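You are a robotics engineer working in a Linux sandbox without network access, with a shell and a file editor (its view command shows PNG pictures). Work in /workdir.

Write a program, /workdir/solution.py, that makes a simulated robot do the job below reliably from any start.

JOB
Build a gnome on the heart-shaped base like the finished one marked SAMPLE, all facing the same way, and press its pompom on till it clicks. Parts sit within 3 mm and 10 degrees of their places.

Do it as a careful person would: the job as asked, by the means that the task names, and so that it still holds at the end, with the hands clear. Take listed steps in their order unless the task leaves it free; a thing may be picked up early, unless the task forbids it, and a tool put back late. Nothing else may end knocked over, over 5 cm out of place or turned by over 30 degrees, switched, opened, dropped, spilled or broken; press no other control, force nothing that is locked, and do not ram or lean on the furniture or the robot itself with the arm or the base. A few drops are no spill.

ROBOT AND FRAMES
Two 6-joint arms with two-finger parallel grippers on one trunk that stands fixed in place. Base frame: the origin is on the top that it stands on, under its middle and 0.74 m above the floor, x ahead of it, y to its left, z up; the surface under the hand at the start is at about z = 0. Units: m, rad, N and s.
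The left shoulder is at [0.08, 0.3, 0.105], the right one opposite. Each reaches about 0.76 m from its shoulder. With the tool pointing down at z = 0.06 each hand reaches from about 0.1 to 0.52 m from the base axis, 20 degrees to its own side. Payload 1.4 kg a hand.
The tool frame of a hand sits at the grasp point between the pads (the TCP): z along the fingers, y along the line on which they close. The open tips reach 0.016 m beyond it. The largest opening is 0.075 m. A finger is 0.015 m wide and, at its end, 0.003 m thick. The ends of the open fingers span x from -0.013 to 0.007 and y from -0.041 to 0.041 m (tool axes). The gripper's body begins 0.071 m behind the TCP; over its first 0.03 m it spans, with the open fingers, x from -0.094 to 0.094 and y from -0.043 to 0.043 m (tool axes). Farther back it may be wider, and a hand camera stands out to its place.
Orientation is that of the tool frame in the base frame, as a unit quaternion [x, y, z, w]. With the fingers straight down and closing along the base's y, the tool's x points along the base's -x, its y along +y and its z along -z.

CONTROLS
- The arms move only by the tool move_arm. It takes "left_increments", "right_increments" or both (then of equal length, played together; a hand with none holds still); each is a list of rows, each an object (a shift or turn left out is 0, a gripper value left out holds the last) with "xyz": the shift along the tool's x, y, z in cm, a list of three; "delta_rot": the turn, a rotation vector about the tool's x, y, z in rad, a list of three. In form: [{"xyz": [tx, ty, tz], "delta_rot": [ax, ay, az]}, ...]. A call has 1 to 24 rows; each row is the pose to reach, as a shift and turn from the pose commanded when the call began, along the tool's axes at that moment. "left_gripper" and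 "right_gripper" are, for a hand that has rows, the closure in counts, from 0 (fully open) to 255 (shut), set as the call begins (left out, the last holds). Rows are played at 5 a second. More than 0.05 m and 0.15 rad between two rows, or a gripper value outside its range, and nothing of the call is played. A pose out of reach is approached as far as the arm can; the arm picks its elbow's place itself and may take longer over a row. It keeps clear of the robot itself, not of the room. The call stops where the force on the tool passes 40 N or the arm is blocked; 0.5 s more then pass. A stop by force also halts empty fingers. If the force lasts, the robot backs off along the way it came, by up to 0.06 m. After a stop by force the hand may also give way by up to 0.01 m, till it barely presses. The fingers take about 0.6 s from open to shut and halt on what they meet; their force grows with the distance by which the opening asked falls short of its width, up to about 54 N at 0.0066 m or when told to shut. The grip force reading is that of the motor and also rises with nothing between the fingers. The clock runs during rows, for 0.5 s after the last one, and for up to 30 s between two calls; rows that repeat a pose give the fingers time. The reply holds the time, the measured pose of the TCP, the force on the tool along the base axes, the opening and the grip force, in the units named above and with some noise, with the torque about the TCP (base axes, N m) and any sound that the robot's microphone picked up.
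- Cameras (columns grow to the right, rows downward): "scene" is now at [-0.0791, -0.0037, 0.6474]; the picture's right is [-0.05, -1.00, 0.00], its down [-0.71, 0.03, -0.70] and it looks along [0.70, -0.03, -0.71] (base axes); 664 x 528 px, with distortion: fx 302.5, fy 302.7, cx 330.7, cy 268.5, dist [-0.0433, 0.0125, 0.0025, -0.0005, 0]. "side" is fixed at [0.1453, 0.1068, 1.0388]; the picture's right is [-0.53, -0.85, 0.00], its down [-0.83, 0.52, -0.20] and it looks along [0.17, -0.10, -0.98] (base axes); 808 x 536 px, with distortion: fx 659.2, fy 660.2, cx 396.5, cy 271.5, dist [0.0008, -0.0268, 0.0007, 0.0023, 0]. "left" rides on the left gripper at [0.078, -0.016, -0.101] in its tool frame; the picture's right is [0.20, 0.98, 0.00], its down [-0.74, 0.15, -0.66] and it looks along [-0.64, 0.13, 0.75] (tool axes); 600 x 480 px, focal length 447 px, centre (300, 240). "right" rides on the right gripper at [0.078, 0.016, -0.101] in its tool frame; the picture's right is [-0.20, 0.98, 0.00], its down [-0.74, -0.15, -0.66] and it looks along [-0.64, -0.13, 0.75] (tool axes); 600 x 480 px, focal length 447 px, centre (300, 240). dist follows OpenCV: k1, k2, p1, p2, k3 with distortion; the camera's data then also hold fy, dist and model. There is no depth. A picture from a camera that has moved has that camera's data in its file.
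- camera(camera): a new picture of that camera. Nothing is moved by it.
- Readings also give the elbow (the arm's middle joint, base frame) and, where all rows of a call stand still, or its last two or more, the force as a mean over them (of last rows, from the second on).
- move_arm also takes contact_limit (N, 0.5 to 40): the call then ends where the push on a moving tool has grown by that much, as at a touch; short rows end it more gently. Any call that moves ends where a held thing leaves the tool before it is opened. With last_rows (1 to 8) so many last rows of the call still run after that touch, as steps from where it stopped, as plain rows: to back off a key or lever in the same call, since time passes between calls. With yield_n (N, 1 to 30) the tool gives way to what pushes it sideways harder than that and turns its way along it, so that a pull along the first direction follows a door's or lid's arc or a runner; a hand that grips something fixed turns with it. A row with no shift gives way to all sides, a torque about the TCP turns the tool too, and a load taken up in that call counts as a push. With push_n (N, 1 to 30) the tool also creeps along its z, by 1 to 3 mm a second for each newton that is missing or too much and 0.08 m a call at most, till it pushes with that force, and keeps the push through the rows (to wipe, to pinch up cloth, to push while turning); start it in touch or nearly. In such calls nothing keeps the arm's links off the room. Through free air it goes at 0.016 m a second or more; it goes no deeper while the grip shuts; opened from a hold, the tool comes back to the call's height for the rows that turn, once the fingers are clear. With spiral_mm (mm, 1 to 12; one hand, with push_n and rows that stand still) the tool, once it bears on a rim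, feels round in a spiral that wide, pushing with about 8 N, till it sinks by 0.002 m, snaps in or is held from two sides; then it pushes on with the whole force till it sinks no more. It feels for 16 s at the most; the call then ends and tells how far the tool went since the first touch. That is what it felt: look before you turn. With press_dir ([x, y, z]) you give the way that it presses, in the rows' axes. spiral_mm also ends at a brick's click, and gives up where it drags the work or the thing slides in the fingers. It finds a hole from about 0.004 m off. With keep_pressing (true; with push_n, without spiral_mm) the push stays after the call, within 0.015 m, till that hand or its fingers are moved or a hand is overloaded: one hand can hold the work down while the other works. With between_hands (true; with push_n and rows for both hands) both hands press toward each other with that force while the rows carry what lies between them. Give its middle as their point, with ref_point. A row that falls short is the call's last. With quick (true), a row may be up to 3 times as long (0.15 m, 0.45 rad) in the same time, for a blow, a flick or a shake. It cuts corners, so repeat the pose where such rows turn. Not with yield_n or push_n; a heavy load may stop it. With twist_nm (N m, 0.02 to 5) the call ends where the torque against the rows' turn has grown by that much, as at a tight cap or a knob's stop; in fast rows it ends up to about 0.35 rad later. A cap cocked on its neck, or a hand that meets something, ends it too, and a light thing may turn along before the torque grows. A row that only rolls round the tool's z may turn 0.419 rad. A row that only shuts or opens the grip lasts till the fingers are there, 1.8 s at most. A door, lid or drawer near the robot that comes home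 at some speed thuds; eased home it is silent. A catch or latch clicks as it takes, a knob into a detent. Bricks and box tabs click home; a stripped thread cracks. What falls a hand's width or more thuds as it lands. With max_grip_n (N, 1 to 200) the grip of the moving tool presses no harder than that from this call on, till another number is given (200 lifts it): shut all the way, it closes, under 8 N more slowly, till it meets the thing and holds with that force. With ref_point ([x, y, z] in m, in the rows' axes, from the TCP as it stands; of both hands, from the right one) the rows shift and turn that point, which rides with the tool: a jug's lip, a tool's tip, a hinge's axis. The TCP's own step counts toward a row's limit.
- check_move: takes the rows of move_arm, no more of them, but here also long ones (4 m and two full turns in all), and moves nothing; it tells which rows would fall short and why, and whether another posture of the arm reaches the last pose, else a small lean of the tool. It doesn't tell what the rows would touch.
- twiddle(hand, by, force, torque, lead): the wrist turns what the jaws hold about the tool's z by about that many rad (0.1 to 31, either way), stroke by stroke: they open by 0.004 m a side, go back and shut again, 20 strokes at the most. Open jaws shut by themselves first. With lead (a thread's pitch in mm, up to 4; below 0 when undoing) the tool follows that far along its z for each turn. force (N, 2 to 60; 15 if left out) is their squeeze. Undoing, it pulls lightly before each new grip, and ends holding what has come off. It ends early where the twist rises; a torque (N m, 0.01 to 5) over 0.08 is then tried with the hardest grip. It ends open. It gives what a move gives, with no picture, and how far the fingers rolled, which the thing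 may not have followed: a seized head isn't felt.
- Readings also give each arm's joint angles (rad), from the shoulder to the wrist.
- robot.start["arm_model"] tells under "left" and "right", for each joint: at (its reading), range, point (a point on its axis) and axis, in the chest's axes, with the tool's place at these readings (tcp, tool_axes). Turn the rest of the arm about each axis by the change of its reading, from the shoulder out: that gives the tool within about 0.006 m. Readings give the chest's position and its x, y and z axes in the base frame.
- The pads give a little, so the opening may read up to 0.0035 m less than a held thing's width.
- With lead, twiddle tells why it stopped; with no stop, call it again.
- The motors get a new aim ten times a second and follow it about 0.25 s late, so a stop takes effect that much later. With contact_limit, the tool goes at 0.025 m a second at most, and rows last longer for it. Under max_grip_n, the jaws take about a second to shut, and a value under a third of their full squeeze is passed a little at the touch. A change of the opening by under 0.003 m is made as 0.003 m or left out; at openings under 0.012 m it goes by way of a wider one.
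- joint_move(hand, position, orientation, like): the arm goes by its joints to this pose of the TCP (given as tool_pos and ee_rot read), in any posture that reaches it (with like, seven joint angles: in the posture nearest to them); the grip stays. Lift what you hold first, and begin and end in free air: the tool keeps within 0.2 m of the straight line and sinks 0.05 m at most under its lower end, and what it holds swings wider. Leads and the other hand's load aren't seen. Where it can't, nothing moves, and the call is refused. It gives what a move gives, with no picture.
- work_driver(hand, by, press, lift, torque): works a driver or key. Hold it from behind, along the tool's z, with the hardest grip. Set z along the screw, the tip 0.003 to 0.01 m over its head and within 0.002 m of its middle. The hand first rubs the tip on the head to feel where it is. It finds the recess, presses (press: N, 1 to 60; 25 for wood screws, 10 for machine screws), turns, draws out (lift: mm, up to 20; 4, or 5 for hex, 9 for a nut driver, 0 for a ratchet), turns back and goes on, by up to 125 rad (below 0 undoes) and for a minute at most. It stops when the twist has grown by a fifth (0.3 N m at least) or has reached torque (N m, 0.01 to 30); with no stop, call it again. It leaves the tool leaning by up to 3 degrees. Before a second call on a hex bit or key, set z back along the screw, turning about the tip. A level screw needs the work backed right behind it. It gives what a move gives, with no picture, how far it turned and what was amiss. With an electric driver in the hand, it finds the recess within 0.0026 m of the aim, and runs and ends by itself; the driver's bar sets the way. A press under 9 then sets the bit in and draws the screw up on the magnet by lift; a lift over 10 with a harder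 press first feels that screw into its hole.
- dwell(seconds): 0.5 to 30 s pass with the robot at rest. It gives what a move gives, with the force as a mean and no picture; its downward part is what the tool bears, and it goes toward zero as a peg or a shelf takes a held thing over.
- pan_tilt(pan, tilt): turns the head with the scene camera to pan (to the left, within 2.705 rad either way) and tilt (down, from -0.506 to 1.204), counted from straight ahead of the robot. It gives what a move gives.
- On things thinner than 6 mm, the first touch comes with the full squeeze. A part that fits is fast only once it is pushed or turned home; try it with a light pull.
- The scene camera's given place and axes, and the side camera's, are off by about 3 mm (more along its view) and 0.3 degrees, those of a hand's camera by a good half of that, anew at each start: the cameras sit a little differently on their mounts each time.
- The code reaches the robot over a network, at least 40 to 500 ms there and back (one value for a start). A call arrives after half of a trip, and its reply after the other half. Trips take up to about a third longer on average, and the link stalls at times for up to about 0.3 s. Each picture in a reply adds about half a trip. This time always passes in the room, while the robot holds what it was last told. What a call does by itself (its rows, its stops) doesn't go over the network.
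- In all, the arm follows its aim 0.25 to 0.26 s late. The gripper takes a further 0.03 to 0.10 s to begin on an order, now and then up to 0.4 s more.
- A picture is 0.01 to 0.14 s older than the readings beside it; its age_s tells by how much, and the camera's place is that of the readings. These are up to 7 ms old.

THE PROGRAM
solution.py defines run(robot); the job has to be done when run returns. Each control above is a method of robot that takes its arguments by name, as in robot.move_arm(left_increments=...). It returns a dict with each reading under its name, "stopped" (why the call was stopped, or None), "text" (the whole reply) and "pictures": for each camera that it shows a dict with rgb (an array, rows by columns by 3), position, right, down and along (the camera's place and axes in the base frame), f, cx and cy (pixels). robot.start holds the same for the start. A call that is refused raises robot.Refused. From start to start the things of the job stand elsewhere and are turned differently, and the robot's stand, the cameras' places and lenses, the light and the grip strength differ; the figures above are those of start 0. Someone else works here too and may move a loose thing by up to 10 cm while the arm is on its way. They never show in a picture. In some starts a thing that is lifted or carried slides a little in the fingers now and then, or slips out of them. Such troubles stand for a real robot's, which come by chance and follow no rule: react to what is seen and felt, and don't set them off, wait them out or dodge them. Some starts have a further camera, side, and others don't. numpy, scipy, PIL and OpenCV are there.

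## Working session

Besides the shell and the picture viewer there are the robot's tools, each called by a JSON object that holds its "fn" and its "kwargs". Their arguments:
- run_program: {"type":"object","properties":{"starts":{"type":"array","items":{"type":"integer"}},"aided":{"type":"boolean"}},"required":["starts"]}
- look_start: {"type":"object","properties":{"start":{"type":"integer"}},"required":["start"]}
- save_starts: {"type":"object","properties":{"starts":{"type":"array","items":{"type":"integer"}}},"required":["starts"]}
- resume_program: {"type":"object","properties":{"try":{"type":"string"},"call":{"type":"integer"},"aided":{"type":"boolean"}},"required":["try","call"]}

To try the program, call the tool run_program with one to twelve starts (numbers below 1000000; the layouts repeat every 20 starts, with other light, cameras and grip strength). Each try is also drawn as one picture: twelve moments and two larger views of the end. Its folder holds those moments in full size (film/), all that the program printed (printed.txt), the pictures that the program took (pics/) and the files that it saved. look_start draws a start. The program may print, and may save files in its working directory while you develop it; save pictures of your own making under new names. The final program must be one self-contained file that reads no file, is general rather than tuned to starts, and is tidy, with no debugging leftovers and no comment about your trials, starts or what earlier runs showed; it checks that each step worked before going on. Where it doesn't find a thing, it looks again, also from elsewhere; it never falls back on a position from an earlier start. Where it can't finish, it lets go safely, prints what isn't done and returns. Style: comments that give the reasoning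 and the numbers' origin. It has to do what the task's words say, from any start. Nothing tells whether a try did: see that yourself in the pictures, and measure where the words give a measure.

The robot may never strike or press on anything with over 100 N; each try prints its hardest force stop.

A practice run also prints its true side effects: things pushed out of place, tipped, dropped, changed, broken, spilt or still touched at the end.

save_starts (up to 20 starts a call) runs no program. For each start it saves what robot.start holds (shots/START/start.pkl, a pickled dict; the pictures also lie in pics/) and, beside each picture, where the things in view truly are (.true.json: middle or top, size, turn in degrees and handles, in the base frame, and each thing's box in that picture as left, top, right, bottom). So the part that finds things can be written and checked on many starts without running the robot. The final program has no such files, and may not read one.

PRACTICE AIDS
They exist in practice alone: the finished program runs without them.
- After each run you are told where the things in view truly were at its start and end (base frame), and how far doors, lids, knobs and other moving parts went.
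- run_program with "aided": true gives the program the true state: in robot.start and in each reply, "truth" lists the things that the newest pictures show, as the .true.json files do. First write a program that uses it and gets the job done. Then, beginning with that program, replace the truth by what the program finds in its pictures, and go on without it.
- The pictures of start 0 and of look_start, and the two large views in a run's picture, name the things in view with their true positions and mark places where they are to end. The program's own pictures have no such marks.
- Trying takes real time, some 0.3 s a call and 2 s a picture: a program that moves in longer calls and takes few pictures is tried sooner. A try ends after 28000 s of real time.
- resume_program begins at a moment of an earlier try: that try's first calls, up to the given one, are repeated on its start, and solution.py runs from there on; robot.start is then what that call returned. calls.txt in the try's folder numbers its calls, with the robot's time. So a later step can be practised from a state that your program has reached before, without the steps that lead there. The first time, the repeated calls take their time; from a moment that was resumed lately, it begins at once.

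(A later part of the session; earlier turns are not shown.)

```bash
cd /workdir; cat src/40_models.py src/55_belief.py
```

```text
# ---------------------------------------------------------------- the kit
# Millimetres, measured on close-ups of the parts. A model stands on its origin
# and faces its -y. Solids that are not drawn only hide and obstruct.

HEART = np.array([[0, 40.3], [0.5, 42.1], [4.9, 49.4], [12.3, 59.7], [22.9, 69.9], [36.2, 76.8], [50.5, 78.4],
                  [63.9, 74.0], [75.0, 64.7], [82.5, 51.6], [85.0, 36.2], [82.3, 20.4], [75.0, 5.3], [63.9, -9.1],
                  [50.4, -22.7], [36.2, -36.0], [22.9, -48.7], [12.2, -60.3], [4.6, -69.8], [0, -75.7]])
POST, POST_TOP = (-14, 20), 128.3
SLOT = (52, 32)
NOSE_HOLE = (0, -33.5)
BALL_HEIGHT = {"nose": 16.0, "pompom": 11.5}
STRANDS = [(mirrored(half), z) for half, z in (([[20.7, -26.5], [16, -37.5], [5.9, -41.8]], 0.5),
                                               ([[22.7, -31.1], [20.3, -35.4], [6.1, -42.8]], -7.6),
                                               ([[10.2, -34.2], [9.9, -38.9], [3.9, -39.5]], -24),
                                               ([[0.3, -36.1], [0.3, -38.1]], -46.5))]


def plate(bottom):
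    return [Mark(level(mirrored(HEART), bottom + 20))] + [
        prism(HEART * [side, 1], bottom, bottom + 20, drawn=False) for side in (1, -1)]


def slab(width, depth, height):
    return [Mark(level(rectangle(width, depth), height)), prism(rectangle(width, depth), 0, height, drawn=False)]


def square_hole(height):
    """The mouths of a part's hole for the post, underneath and on top."""
    return [Mark(level(rectangle(9.65, 9.65), 0), -UP, 0.3), Mark(level(rectangle(9.65, 9.65), height))]


def toe(side):
    sole = circle(1, corners=24) * [12.5, 19.45] @ rot_z(side * 10 * DEG)[:2, :2].T
    return loft([(sole * size + [side * 15.5, -27], z) for size, z in
                 [(0.8, 0), (1, 3), (0.965, 9), (0.555, 14.1), (0.05, 15.9)]], crease=90 * DEG)


def stake_half(side):
    return Solid([[side * x * 0.32, y, 77.3 + z * 0.315] for x, z in HEART for y in (-2.1, 2.1)], crease=50 * DEG)


MODELS = {
    "base": plate(0) + [Mark(level(rectangle(12.6, 4.85, SLOT), 20)),
                        loft([(rectangle(side, side, POST), z) for side, z in
                              [(8.95, 20), (8.95, POST_TOP - 1.9), (6.95, POST_TOP)]], crease=40 * DEG)],
    "sample": slab(190, 170, 30) + plate(30) + [
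        lathe([(30, 50), (30, 140), (13, 242)], POST, drawn=False),
        prism(rectangle(56, 40, (-14, -10)), 50, 148, drawn=False),
        prism(rectangle(55, 6, SLOT), 50, 137, drawn=False)],
    "beard board": slab(190, 200, 15) + [lathe([(21.9, 15), (21.9, 68.8)], (-45, 60)),
                                         prism(rectangle(9, 9, (-45, 60)), 69, 80, drawn=False)],
    "hat board": slab(190, 200, 28),
    "shoes": [lathe([(20, 0), (21, 2.5), (21, 13), (20.1, 16)], crease=50 * DEG), *square_hole(16), toe(1), toe(-1)],
    "body": [lathe([(25.3, 0), (27.5, 5), (27.9, 11), (27.4, 20), (25.7, 32), (22.2, 55)], crease=50 * DEG),
             *square_hole(55)],
    "beard": [lathe([(22.55, 0), (22.55, 12)]), *square_hole(12),
              prism(mirrored([[20.1, -5], [19.1, -29.6], [8, -42.1]]), 0.05, 8.35),
              Mark(level(circle(3.0, NOSE_HOLE, 16), 8.35)),
              loft(STRANDS[:3], crease=np.pi), loft(STRANDS[2:], crease=np.pi)],
    "nose": [ball(9.5, BALL_HEIGHT["nose"]), lathe([(2, 0), (2.45, 0.8), (2.45, 8)], crease=50 * DEG)],
    "stake": [stake_half(1), stake_half(-1), prism(rectangle(12.1, 4), 0, 66)],
    "hat": [lathe([(22.8, 0), (23.5, 3), (23.2, 7), (22.2, 13), (6.15, 84.1)], crease=40 * DEG),
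            lathe([(2.8, 84.1), (2.8, 92.9), (1.8, 93.9)], crease=90 * DEG), square_hole(0)[0]],
    "pompom": [ball(12.46, BALL_HEIGHT["pompom"], -67 * DEG), Mark(level(circle(3.0, corners=16), 0), -UP, 0.4)],
    # Stands in for a fallen part until it is known how that lies.
    "stray": [lathe([(45, 0), (45, 95)])],
}

# Some parts have the same outline after a spin. Only a hole, a peg or the O's of the stake's lettering tell.
PLAIN = {name: MODELS[name][:count] for name, count in dict(body=1, nose=1, stake=3, hat=2, pompom=1).items()}
TELLS = {name: MODELS[name][len(plain):] for name, plain in PLAIN.items()}
TELLS["stake"] = [Mark([(x, -2.1, z) for x, z in circle(4.4, (4.25, height), 16)], (0, -1, 0), 0.3)
                  for height in (73.6, 87.3)]
SPINS = {"stake": [pose(), standing(0, 0, 0, np.pi)],
         **dict.fromkeys(("body", "hat"), [standing(0, 0, 0, a * DEG) for a in range(-42, 46, 3)]),
         **{name: [pose(pointing(z), height * MM * (UP - z)) for z in directions(900)]
            for name, height in BALL_HEIGHT.items()}}

# Where the kit keeps each part. This is only where to look first.
STOCK = {"shoes": ("beard board", (-45, -35, 15)), "body": ("beard board", (45, 50, 15)),
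         "beard": ("beard board", (-45, 60, 69)), "nose": ("beard board", (45, -55, 7.2)),
         "stake": ("hat board", (-45, 75, 3)), "hat": ("hat board", (55, 55, 28)),
         "pompom": ("hat board", (-20, -42, 28))}
FIXTURES = ("beard board", "hat board", "base", "sample")

# Where each part ends, as on the sample.
SEAT = {"shoes": ("base", (*POST, 20)), "body": ("base", (*POST, 36)), "beard": ("base", (*POST, 91)),
        "nose": ("beard", (*NOSE_HOLE, 1.3)), "stake": ("base", (*SLOT, 7)), "hat": ("base", (*POST, 103)),
        "pompom": ("hat", (0, 0, 85))}
UNTHREADED = {"nose", "stake"}


def offset(millimetres):
    return pose(p=np.array(millimetres) * MM)


# ---------------------------------------------------------------- the hands
# Millimetres in the tool frame, measured with one hand's camera on the other hand.

# Sections of a finger: z, least and greatest x, and its inner and outer face beyond half the opening.
FINGER = np.array([[15, -5.06, 5.71, 0, 2.7], [2.4, -16.66, 5.93, 0, 4.84], [-11.66, -29.16, 5.77, 0.73, 7.44],
                   [-36, -52.2, 5.83, 2.5, 17.5], [-60, -90, 7, 2.5, 28]])
FULL_OPENING = 0.0751
HAND_BODY = [prism(rectangle(115, 130, (-37, 0)), -90, -58, drawn=False),
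             lathe([(32, -200), (32, -90)], (-44, 0), drawn=False)]


@lru_cache(64)
def hand_model(opening):
    def section(side, z, low, high, inner, outer):
        return [[x, side * (opening / MM / 2 + y), z] for x in (low, high) for y in (inner, outer)]

    return HAND_BODY + [Solid(section(side, *FINGER[k]) + section(side, *FINGER[k + 1]), k < 2, 100 * DEG)
                        for k in range(4) for side in (1, -1)]
# ---------------------------------------------------------------- belief

def sigmas(shift, turn):
    """Six standard deviations of a twist from millimetres and degrees, one or three of each."""
    return np.r_[np.broadcast_to(shift, 3) * MM, np.broadcast_to(turn, 3) * DEG]


def read_joints(reply, hand):
    """The joints read in steps of 1.5 mrad. The tool's pose, told to 0.1 mm and 2 mrad, refines them."""
    q = np.delete(reply[hand + "_joint angles"], 2)
    told = pose(Rotation.from_quat(reply[hand + "_ee_rot"]).as_matrix(), reply[hand + "_tool_pos"])
    scale = 0.0005 / sigmas(0.07, 0.035)
    J = scale[:, None] * jacobian(hand, q)
    return q + np.linalg.solve(J.T @ J + np.eye(6), J.T @ (scale * twist_to(told, forward(hand, q))))


class Belief:
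    """One Kalman filter over the errors of both arms, the cameras' mounts and the poses of all things.

    The readings are millimetres and degrees off, while the fits have play of under a millimetre.
    Every picture ties its camera to what it shows, so that the filter learns the arms as they work.
    Cameras and things are frames that hang on a parent: the room (None), a hand or another thing.
    """

    # What the model of an arm leaves unexplained; it changes gradually with the posture.
    WOBBLE = sigmas((0.35, 0.35, 0.5), 0.09)
    JOLT = sigmas(2, 0.5)

    def __init__(self, start):
        self.P, self.slot, self.terms, self.parent, self.local = np.zeros((0, 0)), {}, {}, {}, {}
        self.q, self.opening, self.slack, self.views = {}, {}, {}, {}
        # The left wall, and postures that an arm has failed to reach.
        self.wall, self.barred = NEAREST_WALL, []
        # Parts that have been out of their upright stand, and the evidence on each spin of those in doubt.
        self.fallen, self.spins = set(), {}
        for hand in SIDE:
            # Six offsets of the joints, the sag of the four loaded ones, and the backlash of the first.
            self.add_terms(hand, np.r_[np.array([1.5, 1.5, 1.5, 2, 2, 4]) * DEG, [0.07] * 4, 0.07 * DEG])
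            self.terms[hand][10] = 0.14 * DEG
            self.add_terms(hand + " foot", sigmas((4, 4, 1.5), (0.6, 0.7, 0.01)))
            self.add_terms(hand + " wobble", self.WOBBLE)
            self.q[hand], self.slack[hand] = read_joints(start, hand), 0.0
            self.opening[hand] = start[hand + "_gripper_width"]
            mount = inv(forward(hand, self.q[hand])) @ Picture(start["pictures"][hand]).told
            self.place(hand + " camera", hand, mount, sigmas(2, 0.2))
            self.place(hand + " fingers", hand, pose(), sigmas(0.05, 0.02))

    def reserve(self, name, sigma):
        if name not in self.slot:
            self.slot[name] = slice(len(self.P), len(self.P) + len(sigma))
            self.P = np.pad(self.P, (0, len(sigma)))
        own = self.slot[name]
        self.P[own, :] = self.P[:, own] = 0
        self.P[own, own] = np.diag(sigma ** 2)

    def add_terms(self, name, sigma):
        self.reserve(name, sigma)
        self.terms[name] = np.zeros(len(sigma))

    def place(self, name, parent, local, sigma):
        self.reserve(name, sigma)
        self.parent[name], self.local[name] = parent, local

    def remove(self, name):
        self.local.pop(name, None)
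        self.spins.pop(name, None)
        self.parent[name] = None

    def suspect(self, name):
        """Doubt a part's spin. To begin with, those that leave it as upright as it now seems are a little likelier."""
        self.spins[name] = np.array([3 * spin[2, 2] for spin in SPINS[name]])

    def respin(self, name, spin):
        del self.spins[name]
        self.local[name] = self.local[name] @ spin
        self.loosen(name, sigmas(1, 4))

    def loosen(self, name, sigma):
        """Allow that a frame has moved by this much, along its parent's axes."""
        self.P[self.slot[name], self.slot[name]] += np.diag(sigma ** 2)

    def fade(self, name, kept, sigma):
        """Keep a share of what is known about errors that change by chance."""
        self.P[self.slot[name], :] *= kept
        self.P[:, self.slot[name]] *= kept
        self.terms[name] *= kept
        self.loosen(name, sigma * np.sqrt(1 - kept ** 2))

    def family(self, name):
        """A frame and all things that hang on it."""
        return [name] + [kin for child in self.things() if self.parent[child] == name for kin in self.family(child)]

    def supposing(self, poses={}, postures={}, parent=None):
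        """A belief for planning, with things put elsewhere, in the room or in a hand, or arms in other postures."""
        other = copy(self)
        other.local, other.q = {**self.local, **poses}, {**self.q, **postures}
        other.parent = {**self.parent, **dict.fromkeys(poses, parent)}
        return other

    def things(self):
        return [name for name in MODELS if name in self.local]

    def held(self, hand):
        return next((name for name in self.things() if self.parent[name] == hand), None)

    def width(self, hand):
        """Of what a hand grips: the pads give 1.2 mm."""
        return self.opening[hand] + 0.0012

    def root(self, name):
        """The hand that carries a frame, or None."""
        return name if name is None or name in SIDE else self.root(self.parent[name])

    def moved(self, hand, postures):
        """Take an arm's way to a new reading."""
        way = np.diff(np.vstack([self.q[hand], postures]), axis=0)
        # The first link trails its motor by the gear's backlash, which some 4 mrad take up.
        for step in way[:, 0]:
            self.slack[hand] = np.clip(self.slack[hand] - step / 0.002, -1, 1)
        length = norm(way, 1).sum()
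        self.fade(hand + " wobble", np.exp(-length / 0.8) * (1 - min(0.15, length / 0.04)), self.WOBBLE)
        self.q[hand] = postures[-1]

    def joint_rates(self, hand, q):
        return np.c_[np.eye(6), np.diag(weight_levers(hand, q))[:, 1:5], self.slack[hand] * np.eye(6)[0]]

    def foot_rates(self, hand, q):
        return carry(forward(hand, q)[:3, 3] - arm_foot(hand))

    def stray(self, hand, q):
        return self.foot_rates(hand, q) @ self.terms[hand + " foot"] + self.terms[hand + " wobble"]

    def tool_at(self, hand, q):
        """Where the tool truly is when the joints read q."""
        return nudged(forward(hand, q + self.joint_rates(hand, q) @ self.terms[hand]), self.stray(hand, q))

    def joints_for(self, hand, T, margin=None):
        """What the joints read when the tool truly is at T."""
        q = inverse(hand, T)
        for _ in range(2):
            true = inverse(hand, nudged(T, -self.stray(hand, q)), margin)
            if true is None:
                return None
            q = true - self.joint_rates(hand, q) @ self.terms[hand]
        within = margin is None or (np.all(q > JOINT_MIN + margin) and np.all(q < JOINT_MAX - margin))
        return q if within else None

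    def pose(self, name):
        if name is None:
            return pose()
        if name in SIDE:
            return self.tool_at(name, self.q[name])
        return self.pose(self.parent[name]) @ self.local[name]

    def joint_effects(self, hand, name):
        """The twist of a hand, or of what it holds, for a turn of each joint."""
        true = self.q[hand] + self.joint_rates(hand, self.q[hand]) @ self.terms[hand]
        return carry(self.pose(name)[:3, 3] - self.pose(hand)[:3, 3]) @ jacobian(hand, true)

    def rates(self, name):
        """How a frame's twist in the room depends on the errors."""
        J = np.zeros((6, len(self.P)))
        if name in SIDE:
            J[:, self.slot[name]] = jacobian(name, self.q[name]) @ self.joint_rates(name, self.q[name])
            J[:, self.slot[name + " foot"]] = self.foot_rates(name, self.q[name])
            J[:, self.slot[name + " wobble"]] = np.eye(6)
        elif name is not None:
            R = self.pose(self.parent[name])[:3, :3]
            J = carry(R @ self.local[name][:3, 3]) @ self.rates(self.parent[name])
            J[:, self.slot[name]] += both(R)
        return J

    def rates_from(self, name, other):
        """The same for a frame's twist as another frame sees it, still along the room's axes."""
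        return self.rates(name) - carry(self.pose(name)[:3, 3] - self.pose(other)[:3, 3]) @ self.rates(other)

    def doubt(self, name, other):
        H = self.rates_from(name, other)
        return H @ self.P @ H.T

    def sight(self, name, camera, T, sigma):
        """Put a thing where a camera shows it: it shares that camera's errors, besides its own `sigma`."""
        self.place(name, camera, inv(self.pose(camera)) @ T, np.zeros(6))
        self.hang(name, None)
        # It stands on something level, so an error of the camera moves it along the line of sight instead.
        ray = T[:3, 3] - self.pose(camera)[:3, 3]
        change = np.eye(len(self.P))
        change[self.slot[name], self.slot[name]] = np.diag([1, 1, 1, 0, 0, 1.0])
        change[self.slot[name], self.slot[name].start + 2] -= np.r_[ray / ray[2], 0, 0, 0]
        self.P = change @ self.P @ change.T
        self.loosen(name, sigma)

    def stand(self, name, height, sigma):
        """Let a thing in the room come to stand upright on something level, give or take `sigma`."""
        T, own = self.pose(name), self.slot[name]
        self.local[name] = standing(T[0, 3], T[1, 3], height, yaw_of(T))
        known = slice(own.start + 2, own.start + 5)
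        self.P[known, :] = self.P[:, known] = 0
        self.loosen(name, sigma)

    def hang(self, name, parent):
        """Give a frame another parent without moving it."""
        change = np.eye(len(self.P))
        change[self.slot[name]] = both(self.pose(parent)[:3, :3].T) @ self.rates_from(name, parent)
        self.P = change @ self.P @ change.T
        self.parent[name], self.local[name] = parent, inv(self.pose(parent)) @ self.pose(name)

    def view_bias(self, name, camera, points, f):
        """Name and rates of the error that a thing's fit has in one view, from flaws of its model and the light.

        It stays while the view does, so that looking twice tells what has changed but makes nothing surer.
        """
        key, T, eye = f"{name} from {camera}", self.pose(name), self.pose(camera)
        middle, view = points.mean(0), put(inv(T), eye[:3, 3])
        ray = middle - eye[:3, 3]
        if key not in self.terms:
            self.add_terms(key, np.ones(6))
        self.fade(key, np.exp(-norm(view - self.views.get(key, view)) / (0.3 * norm(ray))), np.ones(6))
        self.views[key] = view
        # Edges are some 0.3 pixels off. That tells little on place and roll, more on distance and lean.
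        error = np.hypot(0.3 * norm(ray) / f, 0.08 * MM)
        angle = error / np.sqrt(points.var(0).sum())
        right = unit(np.cross(eye[:3, 1], ray))
        axes = np.c_[right, np.cross(unit(ray), right), unit(ray)]
        sizes = np.diag([error, error, 1.3 * angle * norm(ray), 2.5 * angle, 2.5 * angle, angle])
        return key, carry(T[:3, 3] - middle) @ both(axes) @ sizes

    def absorb(self, H, match, noise):
        PH = self.P @ H.T
        gain = PH @ np.linalg.inv(np.eye(6) + match.information @ (H @ PH + noise))
        step = gain @ match.evidence
        self.P -= gain @ match.information @ PH.T
        self.P = (self.P + self.P.T) / 2
        for key in self.terms:
            self.terms[key] += step[self.slot[key]]
        for key in self.local:
            self.local[key] = nudged(self.local[key], step[self.slot[key]])

    def model(self, name):
        if name in MODELS:
            return (PLAIN if name in self.spins else MODELS)[name]
        return hand_model(round(self.opening[name.split()[0]], 4))

    def screens(self, *but):
        """All that may hide something. An edge close beside a finger is left out too, lest it be mistaken."""
        return ([(self.model(name), self.pose(name), 0.2 * MM) for name in self.things() if name not in but]
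                + [(self.model(name), self.pose(name), 1.2 * MM)
                   for name in ("left fingers", "right fingers") if name not in but])

    def see(self, picture, camera, name, moved_by=None):
        """Fit a frame's model to a picture and learn from it. Gives the merit of the fit: 0 if there is none.

        If it does not fit where it should be, it may have moved by the standard deviations `moved_by`.
        """
        eye, model, screens, family = self.pose(camera), self.model(name), self.screens(name), self.family(name)
        points = outline(picture, eye, model, self.pose(name), screens)[0]
        if len(points) < 8:
            return 0
        key, bias = self.view_bias(name, camera, points, picture.f)
        H = self.rates_from(name, camera)
        H[:, self.slot[key]] = bias
        noise = 0.4 ** 2 * bias @ bias.T
        T, doubt, share = nudged(self.pose(name), bias @ self.terms[key]), H @ self.P @ H.T + noise, 0

        def guide(doubt):
            # A bare outline is easily mistaken; together with all that stands on the thing it is not.
            whole = [piece.moved(inv(self.pose(name)) @ self.pose(kin)) for kin in family for piece in MODELS[kin]]
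            return Match(picture, eye, whole, T, doubt, self.screens(*family)).twist

        def fit(doubt):
            return Match(picture, eye, model, T, doubt, screens, guide if family[1:] else None)

        match = fit(doubt)
        if match.in_view and moved_by is not None and (match.quality < 0.62 or match.surprise > 14):
            # The thing may have moved, or an arm between it and the camera, unless this picture has just placed that.
            arms = ({self.root(name)} ^ {self.root(camera)}) - picture.tied - {None}
            loose = {name: moved_by, **{hand + " wobble": self.JOLT for hand in arms}}
            extra = sum(H[:, self.slot[key]] * sigma ** 2 @ H[:, self.slot[key]].T for key, sigma in loose.items())
            wider = fit(doubt + extra)
            if wider.quality > max(0.5, match.quality + (0.1 if match.surprise < 14 else -0.02)) and wider.surprise < 20:
                # No more is given up of what is known than the picture calls for.
                share = next((s for s in (0, 0.04, 0.08, 0.16, 0.3, 0.6) if wider.solve(doubt + s ** 2 * extra)[1] < 8), 1)
                for key, sigma in loose.items():
                    self.loosen(key, share * sigma)
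                match = wider
        if match.quality < 0.45 or match.surprise > 30:
            return 0
        self.absorb(H, match, noise)
        picture.tied |= {self.root(name)} ^ {self.root(camera)}
        return (match.quality - 0.3) * (1 - 0.3 * share) / 0.5

    def see_all(self, picture, camera, leeways, wanted):
        """Learn from all things near a camera, and give those that fit.

        What is fitted first corrects the camera, and so narrows the search for the rest.
        If they then fit badly, the first may have been mistaken, and another is tried as the first.
        """
        eye, trials = self.pose(camera), []
        shown = {name: len(outline(picture, eye, self.model(name), self.pose(name), self.screens(name), 6)[0])
                 for name in leeways if norm(self.pose(name)[:3, 3] - eye[:3, 3]) < 0.45}
        weights = {name: np.sqrt(count) * (2 if name in wanted else 1)
                   for name, count in shown.items() if count > (3 if name in wanted else 15)}
        order = sorted(weights, key=lambda name: -weights[name])
        for first in order[:3]:
            trial, picture.tied = deepcopy(self), set()
            merits = {name: trial.see(picture, camera, name, leeways[name]) for name in sorted(order, key=first.__ne__)}
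            score = sum(weights[name] * merits[name] for name in order) / sum(weights.values())
            trials.append((score - 0.03 * len(trials), trial, {name for name in order if merits[name]}))
            if score > 0.75:
                break
        _, trial, seen = max(trials, key=lambda trial: trial[0], default=(0, self, set()))
        self.__dict__ = trial.__dict__
        return seen
```

```bash
cd /workdir; cat dev/mk.py dev/hook.py dev/ev.sh dev/lg.sh dev/s_drop.py dev/off.py dev/ov.py
```

```text
# mk.py [run call] [extra.py]: build solution.py with the harness
import sys,glob,pickle,base64
a=sys.argv[1:]; s=''.join(open(f).read() for f in sorted(glob.glob('src/[0-8]*.py')))+open('dev/hook.py').read()
if a and a[0][0].isdigit():
    D=pickle.load(open(glob.glob(f'runs/{a[0]}*/dbg.pkl')[0],'rb')); s+=f'STATE={base64.b64encode(D["ckpt"][int(a[1])])!r}; CALL0={a[1]}\n'; a=a[2:]
for f in a: s+=open(f).read()
open('solution.py','w').write(s); compile(s,'s','exec')
# ---- development harness
import pickle, traceback, time, base64, zlib
np.set_printoptions(precision=1,suppress=True,linewidth=200,floatmode='fixed')
NAMES={'base':'gnome base','shoes':'gnome shoe block','body':'gnome body','beard':'gnome beard','nose':'gnome nose','hat':'gnome hat','stake':'heart stake','pompom':'pink pompom','sample':'sample gnome','beard board':'beard board','hat board':'hat board'}
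class Spy:
    def __init__(s,robot): s.r=robot; s.start=robot.start; s.Refused=robot.Refused; s.n=CALL0; s.last=None; s.pic=None; s.t=0
    def __getattr__(s,k):
        def f(**a):
            s.n+=1; r=getattr(s.r,k)(**a); s.last=r; s.t=r.get('clock',s.t)
            if k=='move_arm': MOVES.append((s.n,a,{x:y for x,y in r.items() if x not in('pictures','truth','text')}))
            if k=='camera': PICS.append(s.n); s.pic=(s.n,{x:y for x,y in r['pictures'][a['camera']].items() if x!='rgb'},r.get('truth'))
            if r.get('stopped') or r.get('heard'): say('!!',r.get('stopped') or '',r.get('heard') or '')
            return r
        return f
MOVES=[]; LOOKS=[]; PICS=[]; LINES=[]; SEEN=[]; CALL0=0; STATE=None; CKPT={}; DEPTH=[0]
def say(*a): LINES.append('%3d %4.0f '%(SPY.n,SPY.t)+' '.join(str(x) for x in a))
_absorb=Belief.absorb; _see=Belief.see
def absorb(s,H,m,n): s._m=m; _absorb(s,H,m,n)
def see(s,pic,cam,name,moved_by=None):
    s._m=None; s._w=0; r=_see(s,pic,cam,name,moved_by); m=s._m; w=s._w; del s._m,s._w
    s.__dict__.setdefault('_seen',[]).append(f"{name.replace(' fingers','F').replace(' board','B')}:"+(f'{m.quality:.2f}/{m.count}/{m.surprise:.0f}'+(f'!{w:.1f}' if w else '') if r else 'X')); NSEE[0]+=1
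    return r
NSEE=[0]; BEFORE=[None]
def seen(B):
    o=B.__dict__.pop('_seen',[]); o+=['(retried)']*(NSEE[0]>len(o)); NSEE[0]=0; return o
_loosen=Belief.loosen
def loosen(s,n,sg):
    if n in s.local and hasattr(s,'_w'): s._w=sg[0]*1000
    _loosen(s,n,sg)
Belief.loosen=loosen; Belief.absorb=absorb; Belief.see=see
def snap(b): return dict(belief=copy(b.belief).__dict__,goal=b.arms.goal,command=b.arms.command,lag={h:l.__dict__ for h,l in b.arms.lag.items()},rest={k:v for k,v in b.__dict__.items() if k not in('robot','belief','arms','latest','picture','first_colours')})
def held_miss(b):
    B=b.belief; o=''
    for n in SEAT:
        if n in B.local and B.parent[n] in SIDE and SEAT[n][0] in B.local:
            S=seat_of(B,n); e=twist_to(B.pose(n),S)
            if norm(e[:2])<.02: o+=f' [{n} xy {(S[:3,:3].T@e[:3])[:2]*1000} z {e[2]*1000:.1f} (entry{(e[2]-HANDLING[n].entry)*1000:+.1f}) rot {S[:3,:3].T@e[3:]/DEG}]'
    return o
def wrapm(cls,name,before=None,after=None):
    f=getattr(cls,name)
    def g(s,*a,**k):
        if before: before(s,*a,**k)
        r=f(s,*a,**k)
        if after: after(s,r,*a,**k)
        return r
    setattr(cls,name,g)
def logged(b,cam):
    B=b.belief; LOOKS.append(dict(n=SPY.pic[0],data=SPY.pic[1],truth=SPY.pic[2],cam=cam,eye=B.pose(cam+' camera'),poses={n:B.pose(n) for n in B.things()+['left fingers','right fingers']},opening=dict(B.opening),q=dict(B.q)))
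def b_look(b,hand,*w): BEFORE[0]=pickle.dumps(('look',w,[],snap(b)))
def a_look(b,r,hand,*w):
    logged(b,hand); S=seen(b.belief); say('look',hand[0],'MISSING' if set(w)-r else '',*S,held_miss(b))
    if set(w)-r or SPY.n<14 or any(x in ' '.join(S) for x in(':X','!2','!4','!3','retried')): LOOKS[-1]['before']=zlib.compress(BEFORE[0])
def a_survey(b,r,*a): logged(b,'scene'); say('survey','wall %.3f'%b.belief.wall,*seen(b.belief),' '.join('%s:%d,%d,%d/%d'%(n.replace(' board','B'),*np.round(b.belief.pose(n)[:3,3]*1000),round(yaw_of(b.belief.pose(n))/DEG)) for n in b.belief.things()))
def a_send(A,r,hand,postures,way=None,free=True,**o):
    MOVES[-1][2].update(goal=postures[-1],way=way,lag=A.lag[hand].values.copy()); B=A.belief; e=twist_to(forward(hand,B.q[hand]),forward(hand,postures[-1]))
    say('  move',hand[0],len(postures) if way is None else ''.join('-.+'[int(w)+1] for w in way),'at',np.round(B.pose(hand)[:3,3]*1000).astype(int),'err',e[:3]*1000,'F',A.reply[hand+'_wrist_force'],'w %.1f'%(B.opening[hand]*1000),held_miss(BUILDER))
def told(b,name,plan):
    R=plan.grip.pose[:3,:3]; W=b.belief.pose(name)[:3,:3]@R
    return '%s %s cost %.1f w %.0f az %.0f pitch %.0f (world pitch %.0f) turn %s'%(name,plan.hand,plan.cost,plan.grip.width*1000,wrap(np.arctan2(R[1,2],R[0,2])-np.pi/2)/DEG,np.arccos(-R[2,2])/DEG,np.arccos(-W[2,2])/DEG,plan.turn and round(plan.turn/DEG))
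def truth_of(name):
    for t in (lambda x:x.get('things',[]) if isinstance(x,dict) else x or [])(SPY.pic[2]):
        if t.get('name')==NAMES[name]: return t
def versus(b,name):
    t=truth_of(name); B=b.belief; o=''
    if name in B.local:
        T=B.pose(name); P=np.vstack([p.points for p in MODELS[name]]); o='at %s tilt %.0f yaw %.0f'%(np.round(put(T,(P.min(0)+P.max(0))/2)*1000).astype(int),tilt_of(T)/DEG,yaw_of(T)/DEG)+' SPIN?'*(name in B.spins)
    return o+(' true %s tilt %s'%(np.round(np.array(t['centre'])*1000).astype(int),t['tilt']) if t else '')
def ckpt(tag):
    def f(b,name=None,*a): CKPT[SPY.n]=zlib.compress(pickle.dumps((tag,name,[],snap(b)))); say('== CKPT',tag,name)
    return f
def b_ident(b,name,origin,spot,poses):
    if SPY.pic[1]['f']<400: logged(b,'scene')
    t=truth_of(name); say('== identify',name,np.round(spot*1000).astype(int),t and t['centre'])
_hil=how_it_lies; _ls=likeliest_spin
def how_it_lies(B,name,o,spot,views,poses):
    t=time.time(); r=_hil(B,name,o,spot,views,poses); say('== lies q %.2f %.0fs'%(r[0],time.time()-t)); LOOKS[-1]['poses'][name]=r[1][-1]; LOOKS[-1]['lies']=(o,spot,poses,r); return r
def likeliest_spin(name,ev): r=_ls(name,ev); say('== spin margin %.1f best %.1f turn %.0f'%(r[1],ev.max(),norm(turn_of(r[0][:3,:3]))/DEG)); return r
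wrapm(Builder,'look',b_look,a_look); wrapm(Builder,'survey',after=a_survey); wrapm(Arms,'play',after=a_send)
wrapm(Builder,'take',before=lambda b,n,p:say('== take',told(b,n,p))); wrapm(Builder,'hand_over',before=lambda b,n,p:(ckpt('handover')(b,n),say('== hand over',told(b,n,p))),after=lambda b,r,n,p:say('== handed',versus(b,n)))
wrapm(Builder,'identify',b_ident,lambda b,r,n,*a:say('== identified',r,versus(b,n))); wrapm(Builder,'examine',ckpt('examine'),lambda b,r,n:say('== examined',versus(b,n)))
wrapm(Builder,'insert',before=ckpt('insert'),after=lambda b,r,n,p:say('== set',n)); wrapm(Builder,'fetch',before=ckpt('fetch')); wrapm(Builder,'find',before=ckpt('find')); wrapm(Builder,'lay_down',before=lambda b,h:say('== lay down',h))
_ti=Trouble.__init__
def ti(s,*a): _ti(s,*a); say('TROUBLE',*a)
Trouble.__init__=ti
def restore(blob):
    tag,name,a,S=pickle.loads(zlib.decompress(base64.b64decode(blob))); b=Builder.__new__(Builder); b.robot=SPY
    b.belief=Belief.__new__(Belief); b.belief.views={}; b.belief.wall=.6; b.belief.barred=[]; b.belief.fallen=set(); b.belief.spins={}; b.belief.__dict__.update(S['belief']); b.arms=Arms.__new__(Arms); b.arms.__dict__.update(robot=SPY,belief=b.belief,reply=SPY.start,goal=S['goal'],command=S['command'],lag={h:Lag(h) for h in SIDE}); [b.arms.lag[h].__dict__.update(S['lag'][h] if 'hand' in S['lag'][h] else dict(way=S['lag'][h]['way'])) for h in SIDE]
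    b.__dict__.update(dict(first_colours={},unsure=set(),ways_out={}),**S['rest']); b.arms.clicked=False; v=Picture(dict(rgb=np.zeros((480,600,3),np.uint8),f=447,cx=300,cy=240,right=[1,0,0],down=[0,1,0],along=[0,0,1],position=[0,0,0])); b.latest=dict(left=v,right=v)
    return b,tag,name,a
def script(b,tag,name,a): say('== END',b.build())
def run(robot):
    global SPY,BUILDER
    SPY=Spy(robot); np.seterr(all='ignore')
    try:
        if STATE: BUILDER,*rest=restore(STATE)
        else: BUILDER,rest=Builder(SPY),(None,None,None)
        script(BUILDER,*rest)
    except Exception: say('Traceback',' | '.join(l.strip() for l in traceback.format_exc().split('\n') if '^' not in l and '~' not in l and 'in g' not in l and 'r=f(' not in l)[-500:])
    finally:
        open('log.txt','w').write('\n'.join(LINES)+'\n'); pickle.dump(dict(moves=MOVES,start={x:y for x,y in robot.start.items() if x not in('pictures','truth','text')},pics=PICS,looks=LOOKS,ckpt=CKPT),open('dbg.pkl','wb'))
        print('\n'.join(l for l in LINES if 'TROUBLE' in l or 'Traceback' in l or 'END' in l or 'stopped' in l)[-700:])
#!/bin/bash
# ev.sh run [from] : events
for d in runs/$1*; do echo "# $d"; awk -v a=${2:-0} '$1>=a' $d/log.txt | grep '==\|TROUBLE\|!! stop\|Traceback\|MISSING' | grep -v 'CKPT insert\|CKPT fetch' | sed 's/== //; s/  */ /g; s/\[ /[/g; s/rightF:[^ ]* //;s/leftF:[^ ]* //' | cut -c1-${W:-130}; done
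#!/bin/bash
# lg.sh run from to [grep -v pattern]: compact log
awk -v a=$2 -v b=$3 '$1>=a && $1<=b' runs/$1*/log.txt | grep -v "${4:-@@}" | sed 's/ w [0-9.]* //; s/F \[[^]]*\]//; s/err \[[^]]*\]//; s/rightF:[^ ]* //;s/leftF:[^ ]* //; s/ z [0-9.-]* / /; s/ at \[[^]]*\]//; s/[a-z]*B:[^ ]* //g; s/sample:[^ ]* //; s/:0\./:./g; s/  */ /g; s/\[ /[/g' | cut -c1-150
# drops each named part once, somewhere on its way to the base
DROPS=globals().get('DROPS',list(SEAT)); _insert=Builder.insert
def insert(b,name,plan):
    if name not in DROPS: return _insert(b,name,plan)
    DROPS.remove(name); B,A_,hand=b.belief,b.arms,plan.hand; rng=np.random.default_rng(int(abs(B.q[hand][0]*1e6)))
    goal=B.joints_for(hand,shifted(seat_of(B,name,plan.turn),(HANDLING[name].entry+HEADROOM)*UP)@inv(B.local[name])); A_.park(OTHER[hand]); rows=[]
    for q in Room(B,hand).route(goal) or []: rows+=A_.eased(hand,rows[-1] if rows else B.q[hand],q)
    k=int(rng.uniform(.1,.75)*len(rows))
    if k: A_.play(hand,rows[:k])
    say('== DROP',name,np.round(B.pose(name)[:3,3]*1000)); A_.play(hand,rows[k:k+3] or [B.q[hand]],**{hand+'_gripper':0})
    raise Trouble('test drop')
Builder.insert=insert
# offline access to checkpoints
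exec(open('dev/shape2.py').read())
exec(open('dev/hook.py').read())
np.set_printoptions(precision=2,suppress=True,linewidth=170)
class _S: start=None; n=0; t=0
SPY=_S()
def state(run,call):
    global BUILDER
    D=pickle.load(open(glob.glob(f'runs/{run}*/dbg.pkl')[0],'rb')); r=restore(base64.b64encode(D['ckpt'][call])); BUILDER=r[0]; return r
# ov.py run cols scale n[:x:y:half] ... : overlays of the belief on the pictures
exec(open('dev/shape2.py').read())
import sys
def looks(run):
    d=sorted(glob.glob(f'runs/{run}*'))[0]; D=pickle.load(open(d+'/dbg.pkl','rb')); out={}
    files=[f for f in sorted(glob.glob(d+'/pics/*.png'),key=lambda f:int(f.split('/')[-1].split('_')[0])) if '/000_' not in f]
    ns=D.get('pics',[e['n'] for e in D['looks']]); by=dict(zip(ns[::-1],files[::-1]))
    for e in D['looks']: e['file']=by[e['n']]; out[e['n']]=e
    return out
def pic(e): return Picture({**e['data'],'rgb':cv2.imread(e['file'])[...,::-1]})
def mods(e): return {n:(MODELS[n] if n in MODELS else hand_model(round(e['opening'][n.split()[0]],4)),T) for n,T in e['poses'].items()}
if __name__=='__main__' and 'NOOV' not in globals():
    L=looks(sys.argv[1]); ims=[]; sc=float(sys.argv[3])
    for a in sys.argv[4:]:
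        raw=a.endswith('r'); a=a.rstrip('r').split(':'); e=L[int(a[0])]; v=pic(e); z=2 if len(a)==1 else 4
        im=draw(v,e['eye'],[] if raw else list(mods(e).values()),z=z,flip=e['cam']!='scene')
        if len(a)>1:
            c=v.project(e['eye'],put(e['poses'][a[1]],A([0,0,float(a[2])*MM]))); c=(v.size-1-c if e['cam']!='scene' else c)*z; h=int(a[3])*z
            im=cv2.getRectSubPix(im,(int(2.5*h),2*h),(float(c[0]),float(c[1])))
        im=cv2.resize(im,(int(600*sc),int(480*sc)),interpolation=cv2.INTER_AREA); cv2.putText(im,a[0]+e['cam'][0],(3,14),0,.5,(0,255,255),1); ims.append(im)
    tile(ims,int(sys.argv[2]))
```

```bash
cd /workdir; bash dev/lg.sh 037 325 360; cat src/70_room.py
```

```text
325 528 move l ....-- [pompom xy [-1.1 -0.3] (entry+4.8) rot [-0.6 0.6 -0.3]]
326 528 look l hat:.78/73/1 pompom:.96/79/0 [pompom xy [-1.2 -0.2] (entry+4.8) rot [-0.7 0.6 -0.5]]
327 528 look r hat:.84/102/1 stake:.74/180/0 pompom:.85/47/0 beard:.59/136/1 nose:.71/69/0 [pompom xy [-1.2 -0.1] (entry+4.8) rot [-0.7 0.7 -0.7]]
328 530 move l .+.... [pompom xy [0.9 1.4] (entry-5.1) rot [-1.4 1.8 -0.5]]
329 530 look l hat:.72/76/5 pompom:.93/70/0 [pompom xy [1.2 1.0] (entry-5.4) rot [-1.4 1.7 -1.1]]
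330 530 look r hat:.82/92/5 stake:.74/178/3 pompom:.85/42/1 beard:.56/138/1 nose:.69/69/1 [pompom xy [0.9 0.8] (entry-5.4) rot [-1.3 1.7 -0.9]]
331 532 move l 1 [pompom xy [1.5 0.4] (entry-7.5) rot [-0.0 -0.4 0.3]]
332 532 look l hat:.76/74/2 pompom:.91/70/0 [pompom xy [0.6 0.5] (entry-7.9) rot [-0.0 -0.4 0.5]]
333 532 look r hat:.83/88/5 stake:.72/177/2 pompom:.70/41/0 beard:.60/137/1 nose:.67/69/0 [pompom xy [1.2 0.9] (entry-8.0) rot [-0.0 -0.4 0.3]]
334 534 move l .+++.. [pompom xy [2.1 1.6] (entry-9.8) rot [0.1 -0.4 0.3]]
335 536 move l .+++.. [pompom xy [4.0 2.6] (entry-10.5) rot [0.4 -0.8 0.2]]
336 537 !! snap
336 537 move l .+++.. [pompom xy [4.2 2.7] (entry-11.9) rot [0.4 -0.7 0.3]]
337 538 move l ...... [pompom xy [4.6 1.8] (entry-8.8) rot [0.3 -0.9 0.3]]
338 540 move l ...... 
339 541 move l 4 
340 541 look l pompom:.86/123/1 hat:.79/31/1 
341 541 look r hat:.79/87/6 pompom:.90/67/3 stake:.73/176/1!0.1 beard:.60/135/10 nose:.79/69/9 
341 541 == set pompom
342 544 move r 3 
343 544 look r stake:.71/271/2 beard:.61/233/4 nose:.79/66/1 hat:.80/83/1 base:.86/46/2 body:.75/76/1 pompom:.90/69/0 
343 544 TROUBLE the stake must be set again
344 546 move l ...... 
345 548 move r 3 
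346 553 move l 23 
347 558 move r 20 
348 558 survey wall 0.659 base:.90/82/1 base:312,-57,0/-80 sample:541,-180,0/-80 shoes:329,-39,20/-80 body:328,-39,36/-79 beard:329,-39,91/-80 nose:29
348 558 == CKPT fetch stake
348 558 == take stake right cost 0.3az 90 pitch 18 (world pitch 19) turn None
349 566 move r 19 
350 566 look r stake:.70/247/6 beard:.55/174/0 base:.82/83/3 shoes:.77/113/2 body:.86/61/0 nose:.81/111/1 
351 570 move l 1 
351 570 TROUBLE the right arm has no clear way
352 574 move r 8 
353 578 move r 19 
354 578 survey wall 0.659 base:.91/82/0 base:312,-57,0/-80 sample:541,-180,0/-80 shoes:329,-39,20/-80 body:329,-39,36/-79 beard:329,-40,91/-81 nose:29
354 578 == CKPT fetch stake
354 578 == take stake right cost 0.3az 90 pitch 18 (world pitch 19) turn None
355 586 move r 19 
356 586 look r stake:.69/246/2 beard:.54/175/0 base:.83/83/0 shoes:.64/132/0 body:.85/55/0 nose:.83/110/0 
357 589 move l 1 
357 589 TROUBLE the right arm has no clear way
358 593 move r 8 
359 598 move r 19 
360 598 survey wall 0.659 base:.92/82/0 base:312,-57,0/-80 sample:541,-180,0/-80 shoes:329,-39,20/-80 body:329,-39,36/-79 beard:329,-40,91/-81 nose:29
360 598 == CKPT fetch stake
360 598 == take stake right cost 0.3az 90 pitch 18 (world pitch 19) turn None
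# ---------------------------------------------------------------- free room
# An arm is a cloud of spheres (x, y, z, radius). The fingers are exact; the rest is padded,
# the more the farther it is from them, so that one least clearance serves for all of it.

@lru_cache(32)
def hand_spheres(hand, opening):
    spheres = []
    for z in (15.6, 12, 8, 4, 0, -5, -11, -18, -26, -36, -48):
        low, high, inner, outer = (np.interp(-z, -FINGER[:, 0], FINGER[:, k]) for k in range(1, 5))
        spheres += [(x, side * (opening / MM / 2 + y), z, 0.4 + max(0, -z) / 25) for side in (1, -1)
                    for y in (inner, outer) for x in np.linspace(low, high, 3 + int(max(0, -z) / 15))]
    spheres += [(x, y, -73, 16) for x in np.linspace(-85, 10, 8) for y in np.linspace(-54, 54, 9)]
    spheres += [(-44, 0, z, 40) for z in (-105, -135, -166)]
    # The camera, a cube of 26 mm, and its stalk.
    spheres += [(80, -16 * SIDE[hand], -106, 23)] + [(x, -16 * SIDE[hand], -108, 13) for x in (5, 25, 45)]
    return np.array(spheres) * MM


def link_spheres(hand, q):
    _, (foot, shoulder, elbow, wrist, centre, _), _ = linkage(hand, q)
    points = np.vstack([np.linspace(centre, wrist, 2), np.linspace(wrist, elbow, 6)[1:],
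                        np.linspace(elbow, shoulder, 5)[1:], foot + np.outer((0.03, 0.07, 0.11), UP)])
    return np.c_[points, [0.047] * 11 + [0.065] * 3]


def spheres_at(T, spheres):
    return np.c_[put(T, spheres[:, :3]), spheres[:, 3]]


def gap(spheres, others):
    apart = cdist(spheres[:, :3], others[:, :3]) - others[:, 3]
    return apart.min(1) - spheres[:, 3]


def surface(name):
    """Some points on a thing, as spheres."""
    points = np.vstack([piece.points[::len(piece.points) // 40 + 1] for piece in MODELS[name]
                        if isinstance(piece, Solid)])
    return np.c_[points, np.zeros(len(points))]


# The head's mast, and the least x of the wall behind the table.
MAST = np.array([[-0.05, 0, z, 0.05] for z in np.arange(0, 0.7, 0.06)])
FARTHEST = 0.67


class Room:
    """What one arm must keep clear of, as now believed. `touching` are things that it is meant to touch."""

    def __init__(self, belief, hand, opening=None, touching=(), loaded=True, other_q=None):
        self.belief, self.hand, other = belief, hand, OTHER[hand]
        self.own = self.cloud(hand, belief.opening[hand] if opening is None else opening, loaded)
        other_q = belief.q[other] if other_q is None else other_q
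        self.other = np.vstack([spheres_at(belief.tool_at(other, other_q), self.cloud(other, belief.opening[other])),
                                link_spheres(other, other_q)])
        # The robot stops its arms short of each other by itself, so these keep 12 mm more.
        self.other = np.vstack([self.other + [0, 0, 0, 0.012], MAST])
        self.outposts = self.other[self.other[:, 3] > 0.03]
        self.things = [(MODELS[name], inv(belief.pose(name))) for name in belief.things()
                       if belief.root(name) is None and name not in touching]

    def cloud(self, hand, opening, loaded=True):
        back = inv(self.belief.pose(hand))
        return np.vstack([hand_spheres(hand, round(opening, 3))]
                         + [spheres_at(back @ self.belief.pose(name), surface(name))
                            for name in self.belief.family(hand)[1:] if loaded])

    def clearance(self, postures):
        """The least distance to anything, for each posture."""
        hands = np.array([spheres_at(self.belief.tool_at(self.hand, q), self.own) for q in postures])
        links = np.array([link_spheres(self.hand, q) for q in postures])
        # The robot stops a hand up to 8 mm short of its own arm.
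        own_arm = np.array([gap(hand[hand[:, 3] > 0.01], link[-6:]).min() for hand, link in zip(hands, links)]) - 0.008
        for hand, q in self.belief.barred:
            own_arm[(hand == self.hand) & (abs(np.array(postures) - q).max(1) < 0.08)] = -0.01
        spheres = np.concatenate([hands, links[:, :7]], 1).reshape(-1, 4)
        points = spheres[:, :3]
        free = np.min([points[:, 2], FARTHEST - points[:, 0], self.belief.wall - points[:, 1]], 0)
        for model, back in self.things:
            local = put(back, points)
            near = np.flatnonzero(norm(local[:, :2], 1) < 0.2)
            for piece in model:
                if isinstance(piece, Solid):
                    free[near] = np.minimum(free[near], piece.distance(local[near]))
        free -= spheres[:, 3]
        near = np.flatnonzero(gap(spheres, self.outposts) < 0.13)
        free[near] = np.minimum(free[near], gap(spheres[near], self.other))
        return np.minimum(free.reshape(len(postures), -1).min(1), own_arm)

    def sweep(self, start, end):
        """How far the hand goes between two postures, counting its turn at a lever of 10 cm."""
        twist = twist_to(forward(self.hand, end), forward(self.hand, start))
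        return norm(twist[:3]) + 0.1 * norm(twist[3:])

    def detours(self, q):
        """Postures above a given one and drawn back from it, leaning out as far as the wrist then has to."""
        T = forward(self.hand, q)
        back = unit((arm_foot(self.hand) - T[:3, 3]) * [1, 1, 0])
        for up, away in ((0.03, 0), (0.07, 0), (0.12, 0), (0.18, 0.02), (0.02, 0.07), (0.08, 0.08), (0.15, 0.12)):
            q = inverse(self.hand, shifted(T, up * UP + away * back))
            yield q.clip(JOINT_MIN + 0.1, JOINT_MAX - 0.1)

    def route(self, goal, wanted=0.012):
        """The shortest of some ways by straight lines in joint space that keeps clear, or None."""
        ends = [self.belief.q[self.hand], goal]
        at_ends = np.minimum(self.clearance(ends) - 1.5 * MM, wanted)
        if at_ends[1] < -MM:
            return None
        postures = [ends[0], *self.detours(ends[0]), *self.detours(goal), parked(self.hand), goal]
        lengths = np.array([[self.sweep(a, b) + 0.03 for b in postures] for a in postures])

        def true_length(i, j):
            line = np.linspace(postures[i], postures[j], 3 + int(self.sweep(postures[i], postures[j]) / 0.012))
            # Close to its ends a way need be only about as clear as they are.
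            needed = [min(wanted, *(room + 0.15 * self.sweep(q, end) for room, end in zip(at_ends, ends)))
                      for q in line]
            return lengths[i, j] if np.all(self.clearance(line) > needed) else np.inf

        found = shortest_path(lengths, true_length)
        return found and [postures[i] for i in found[1][1:]]


def parked(hand):
    """High and out to the side, where the arm hides nothing from the head. The left one stays short of any wall."""
    azimuth, spot = (0.3, (0.22, 0.36, 0.22)) if hand == "left" else (-0.65, (0.24, -0.44, 0.21))
    return inverse(hand, pose(attitude(azimuth, 0.5), spot))
```

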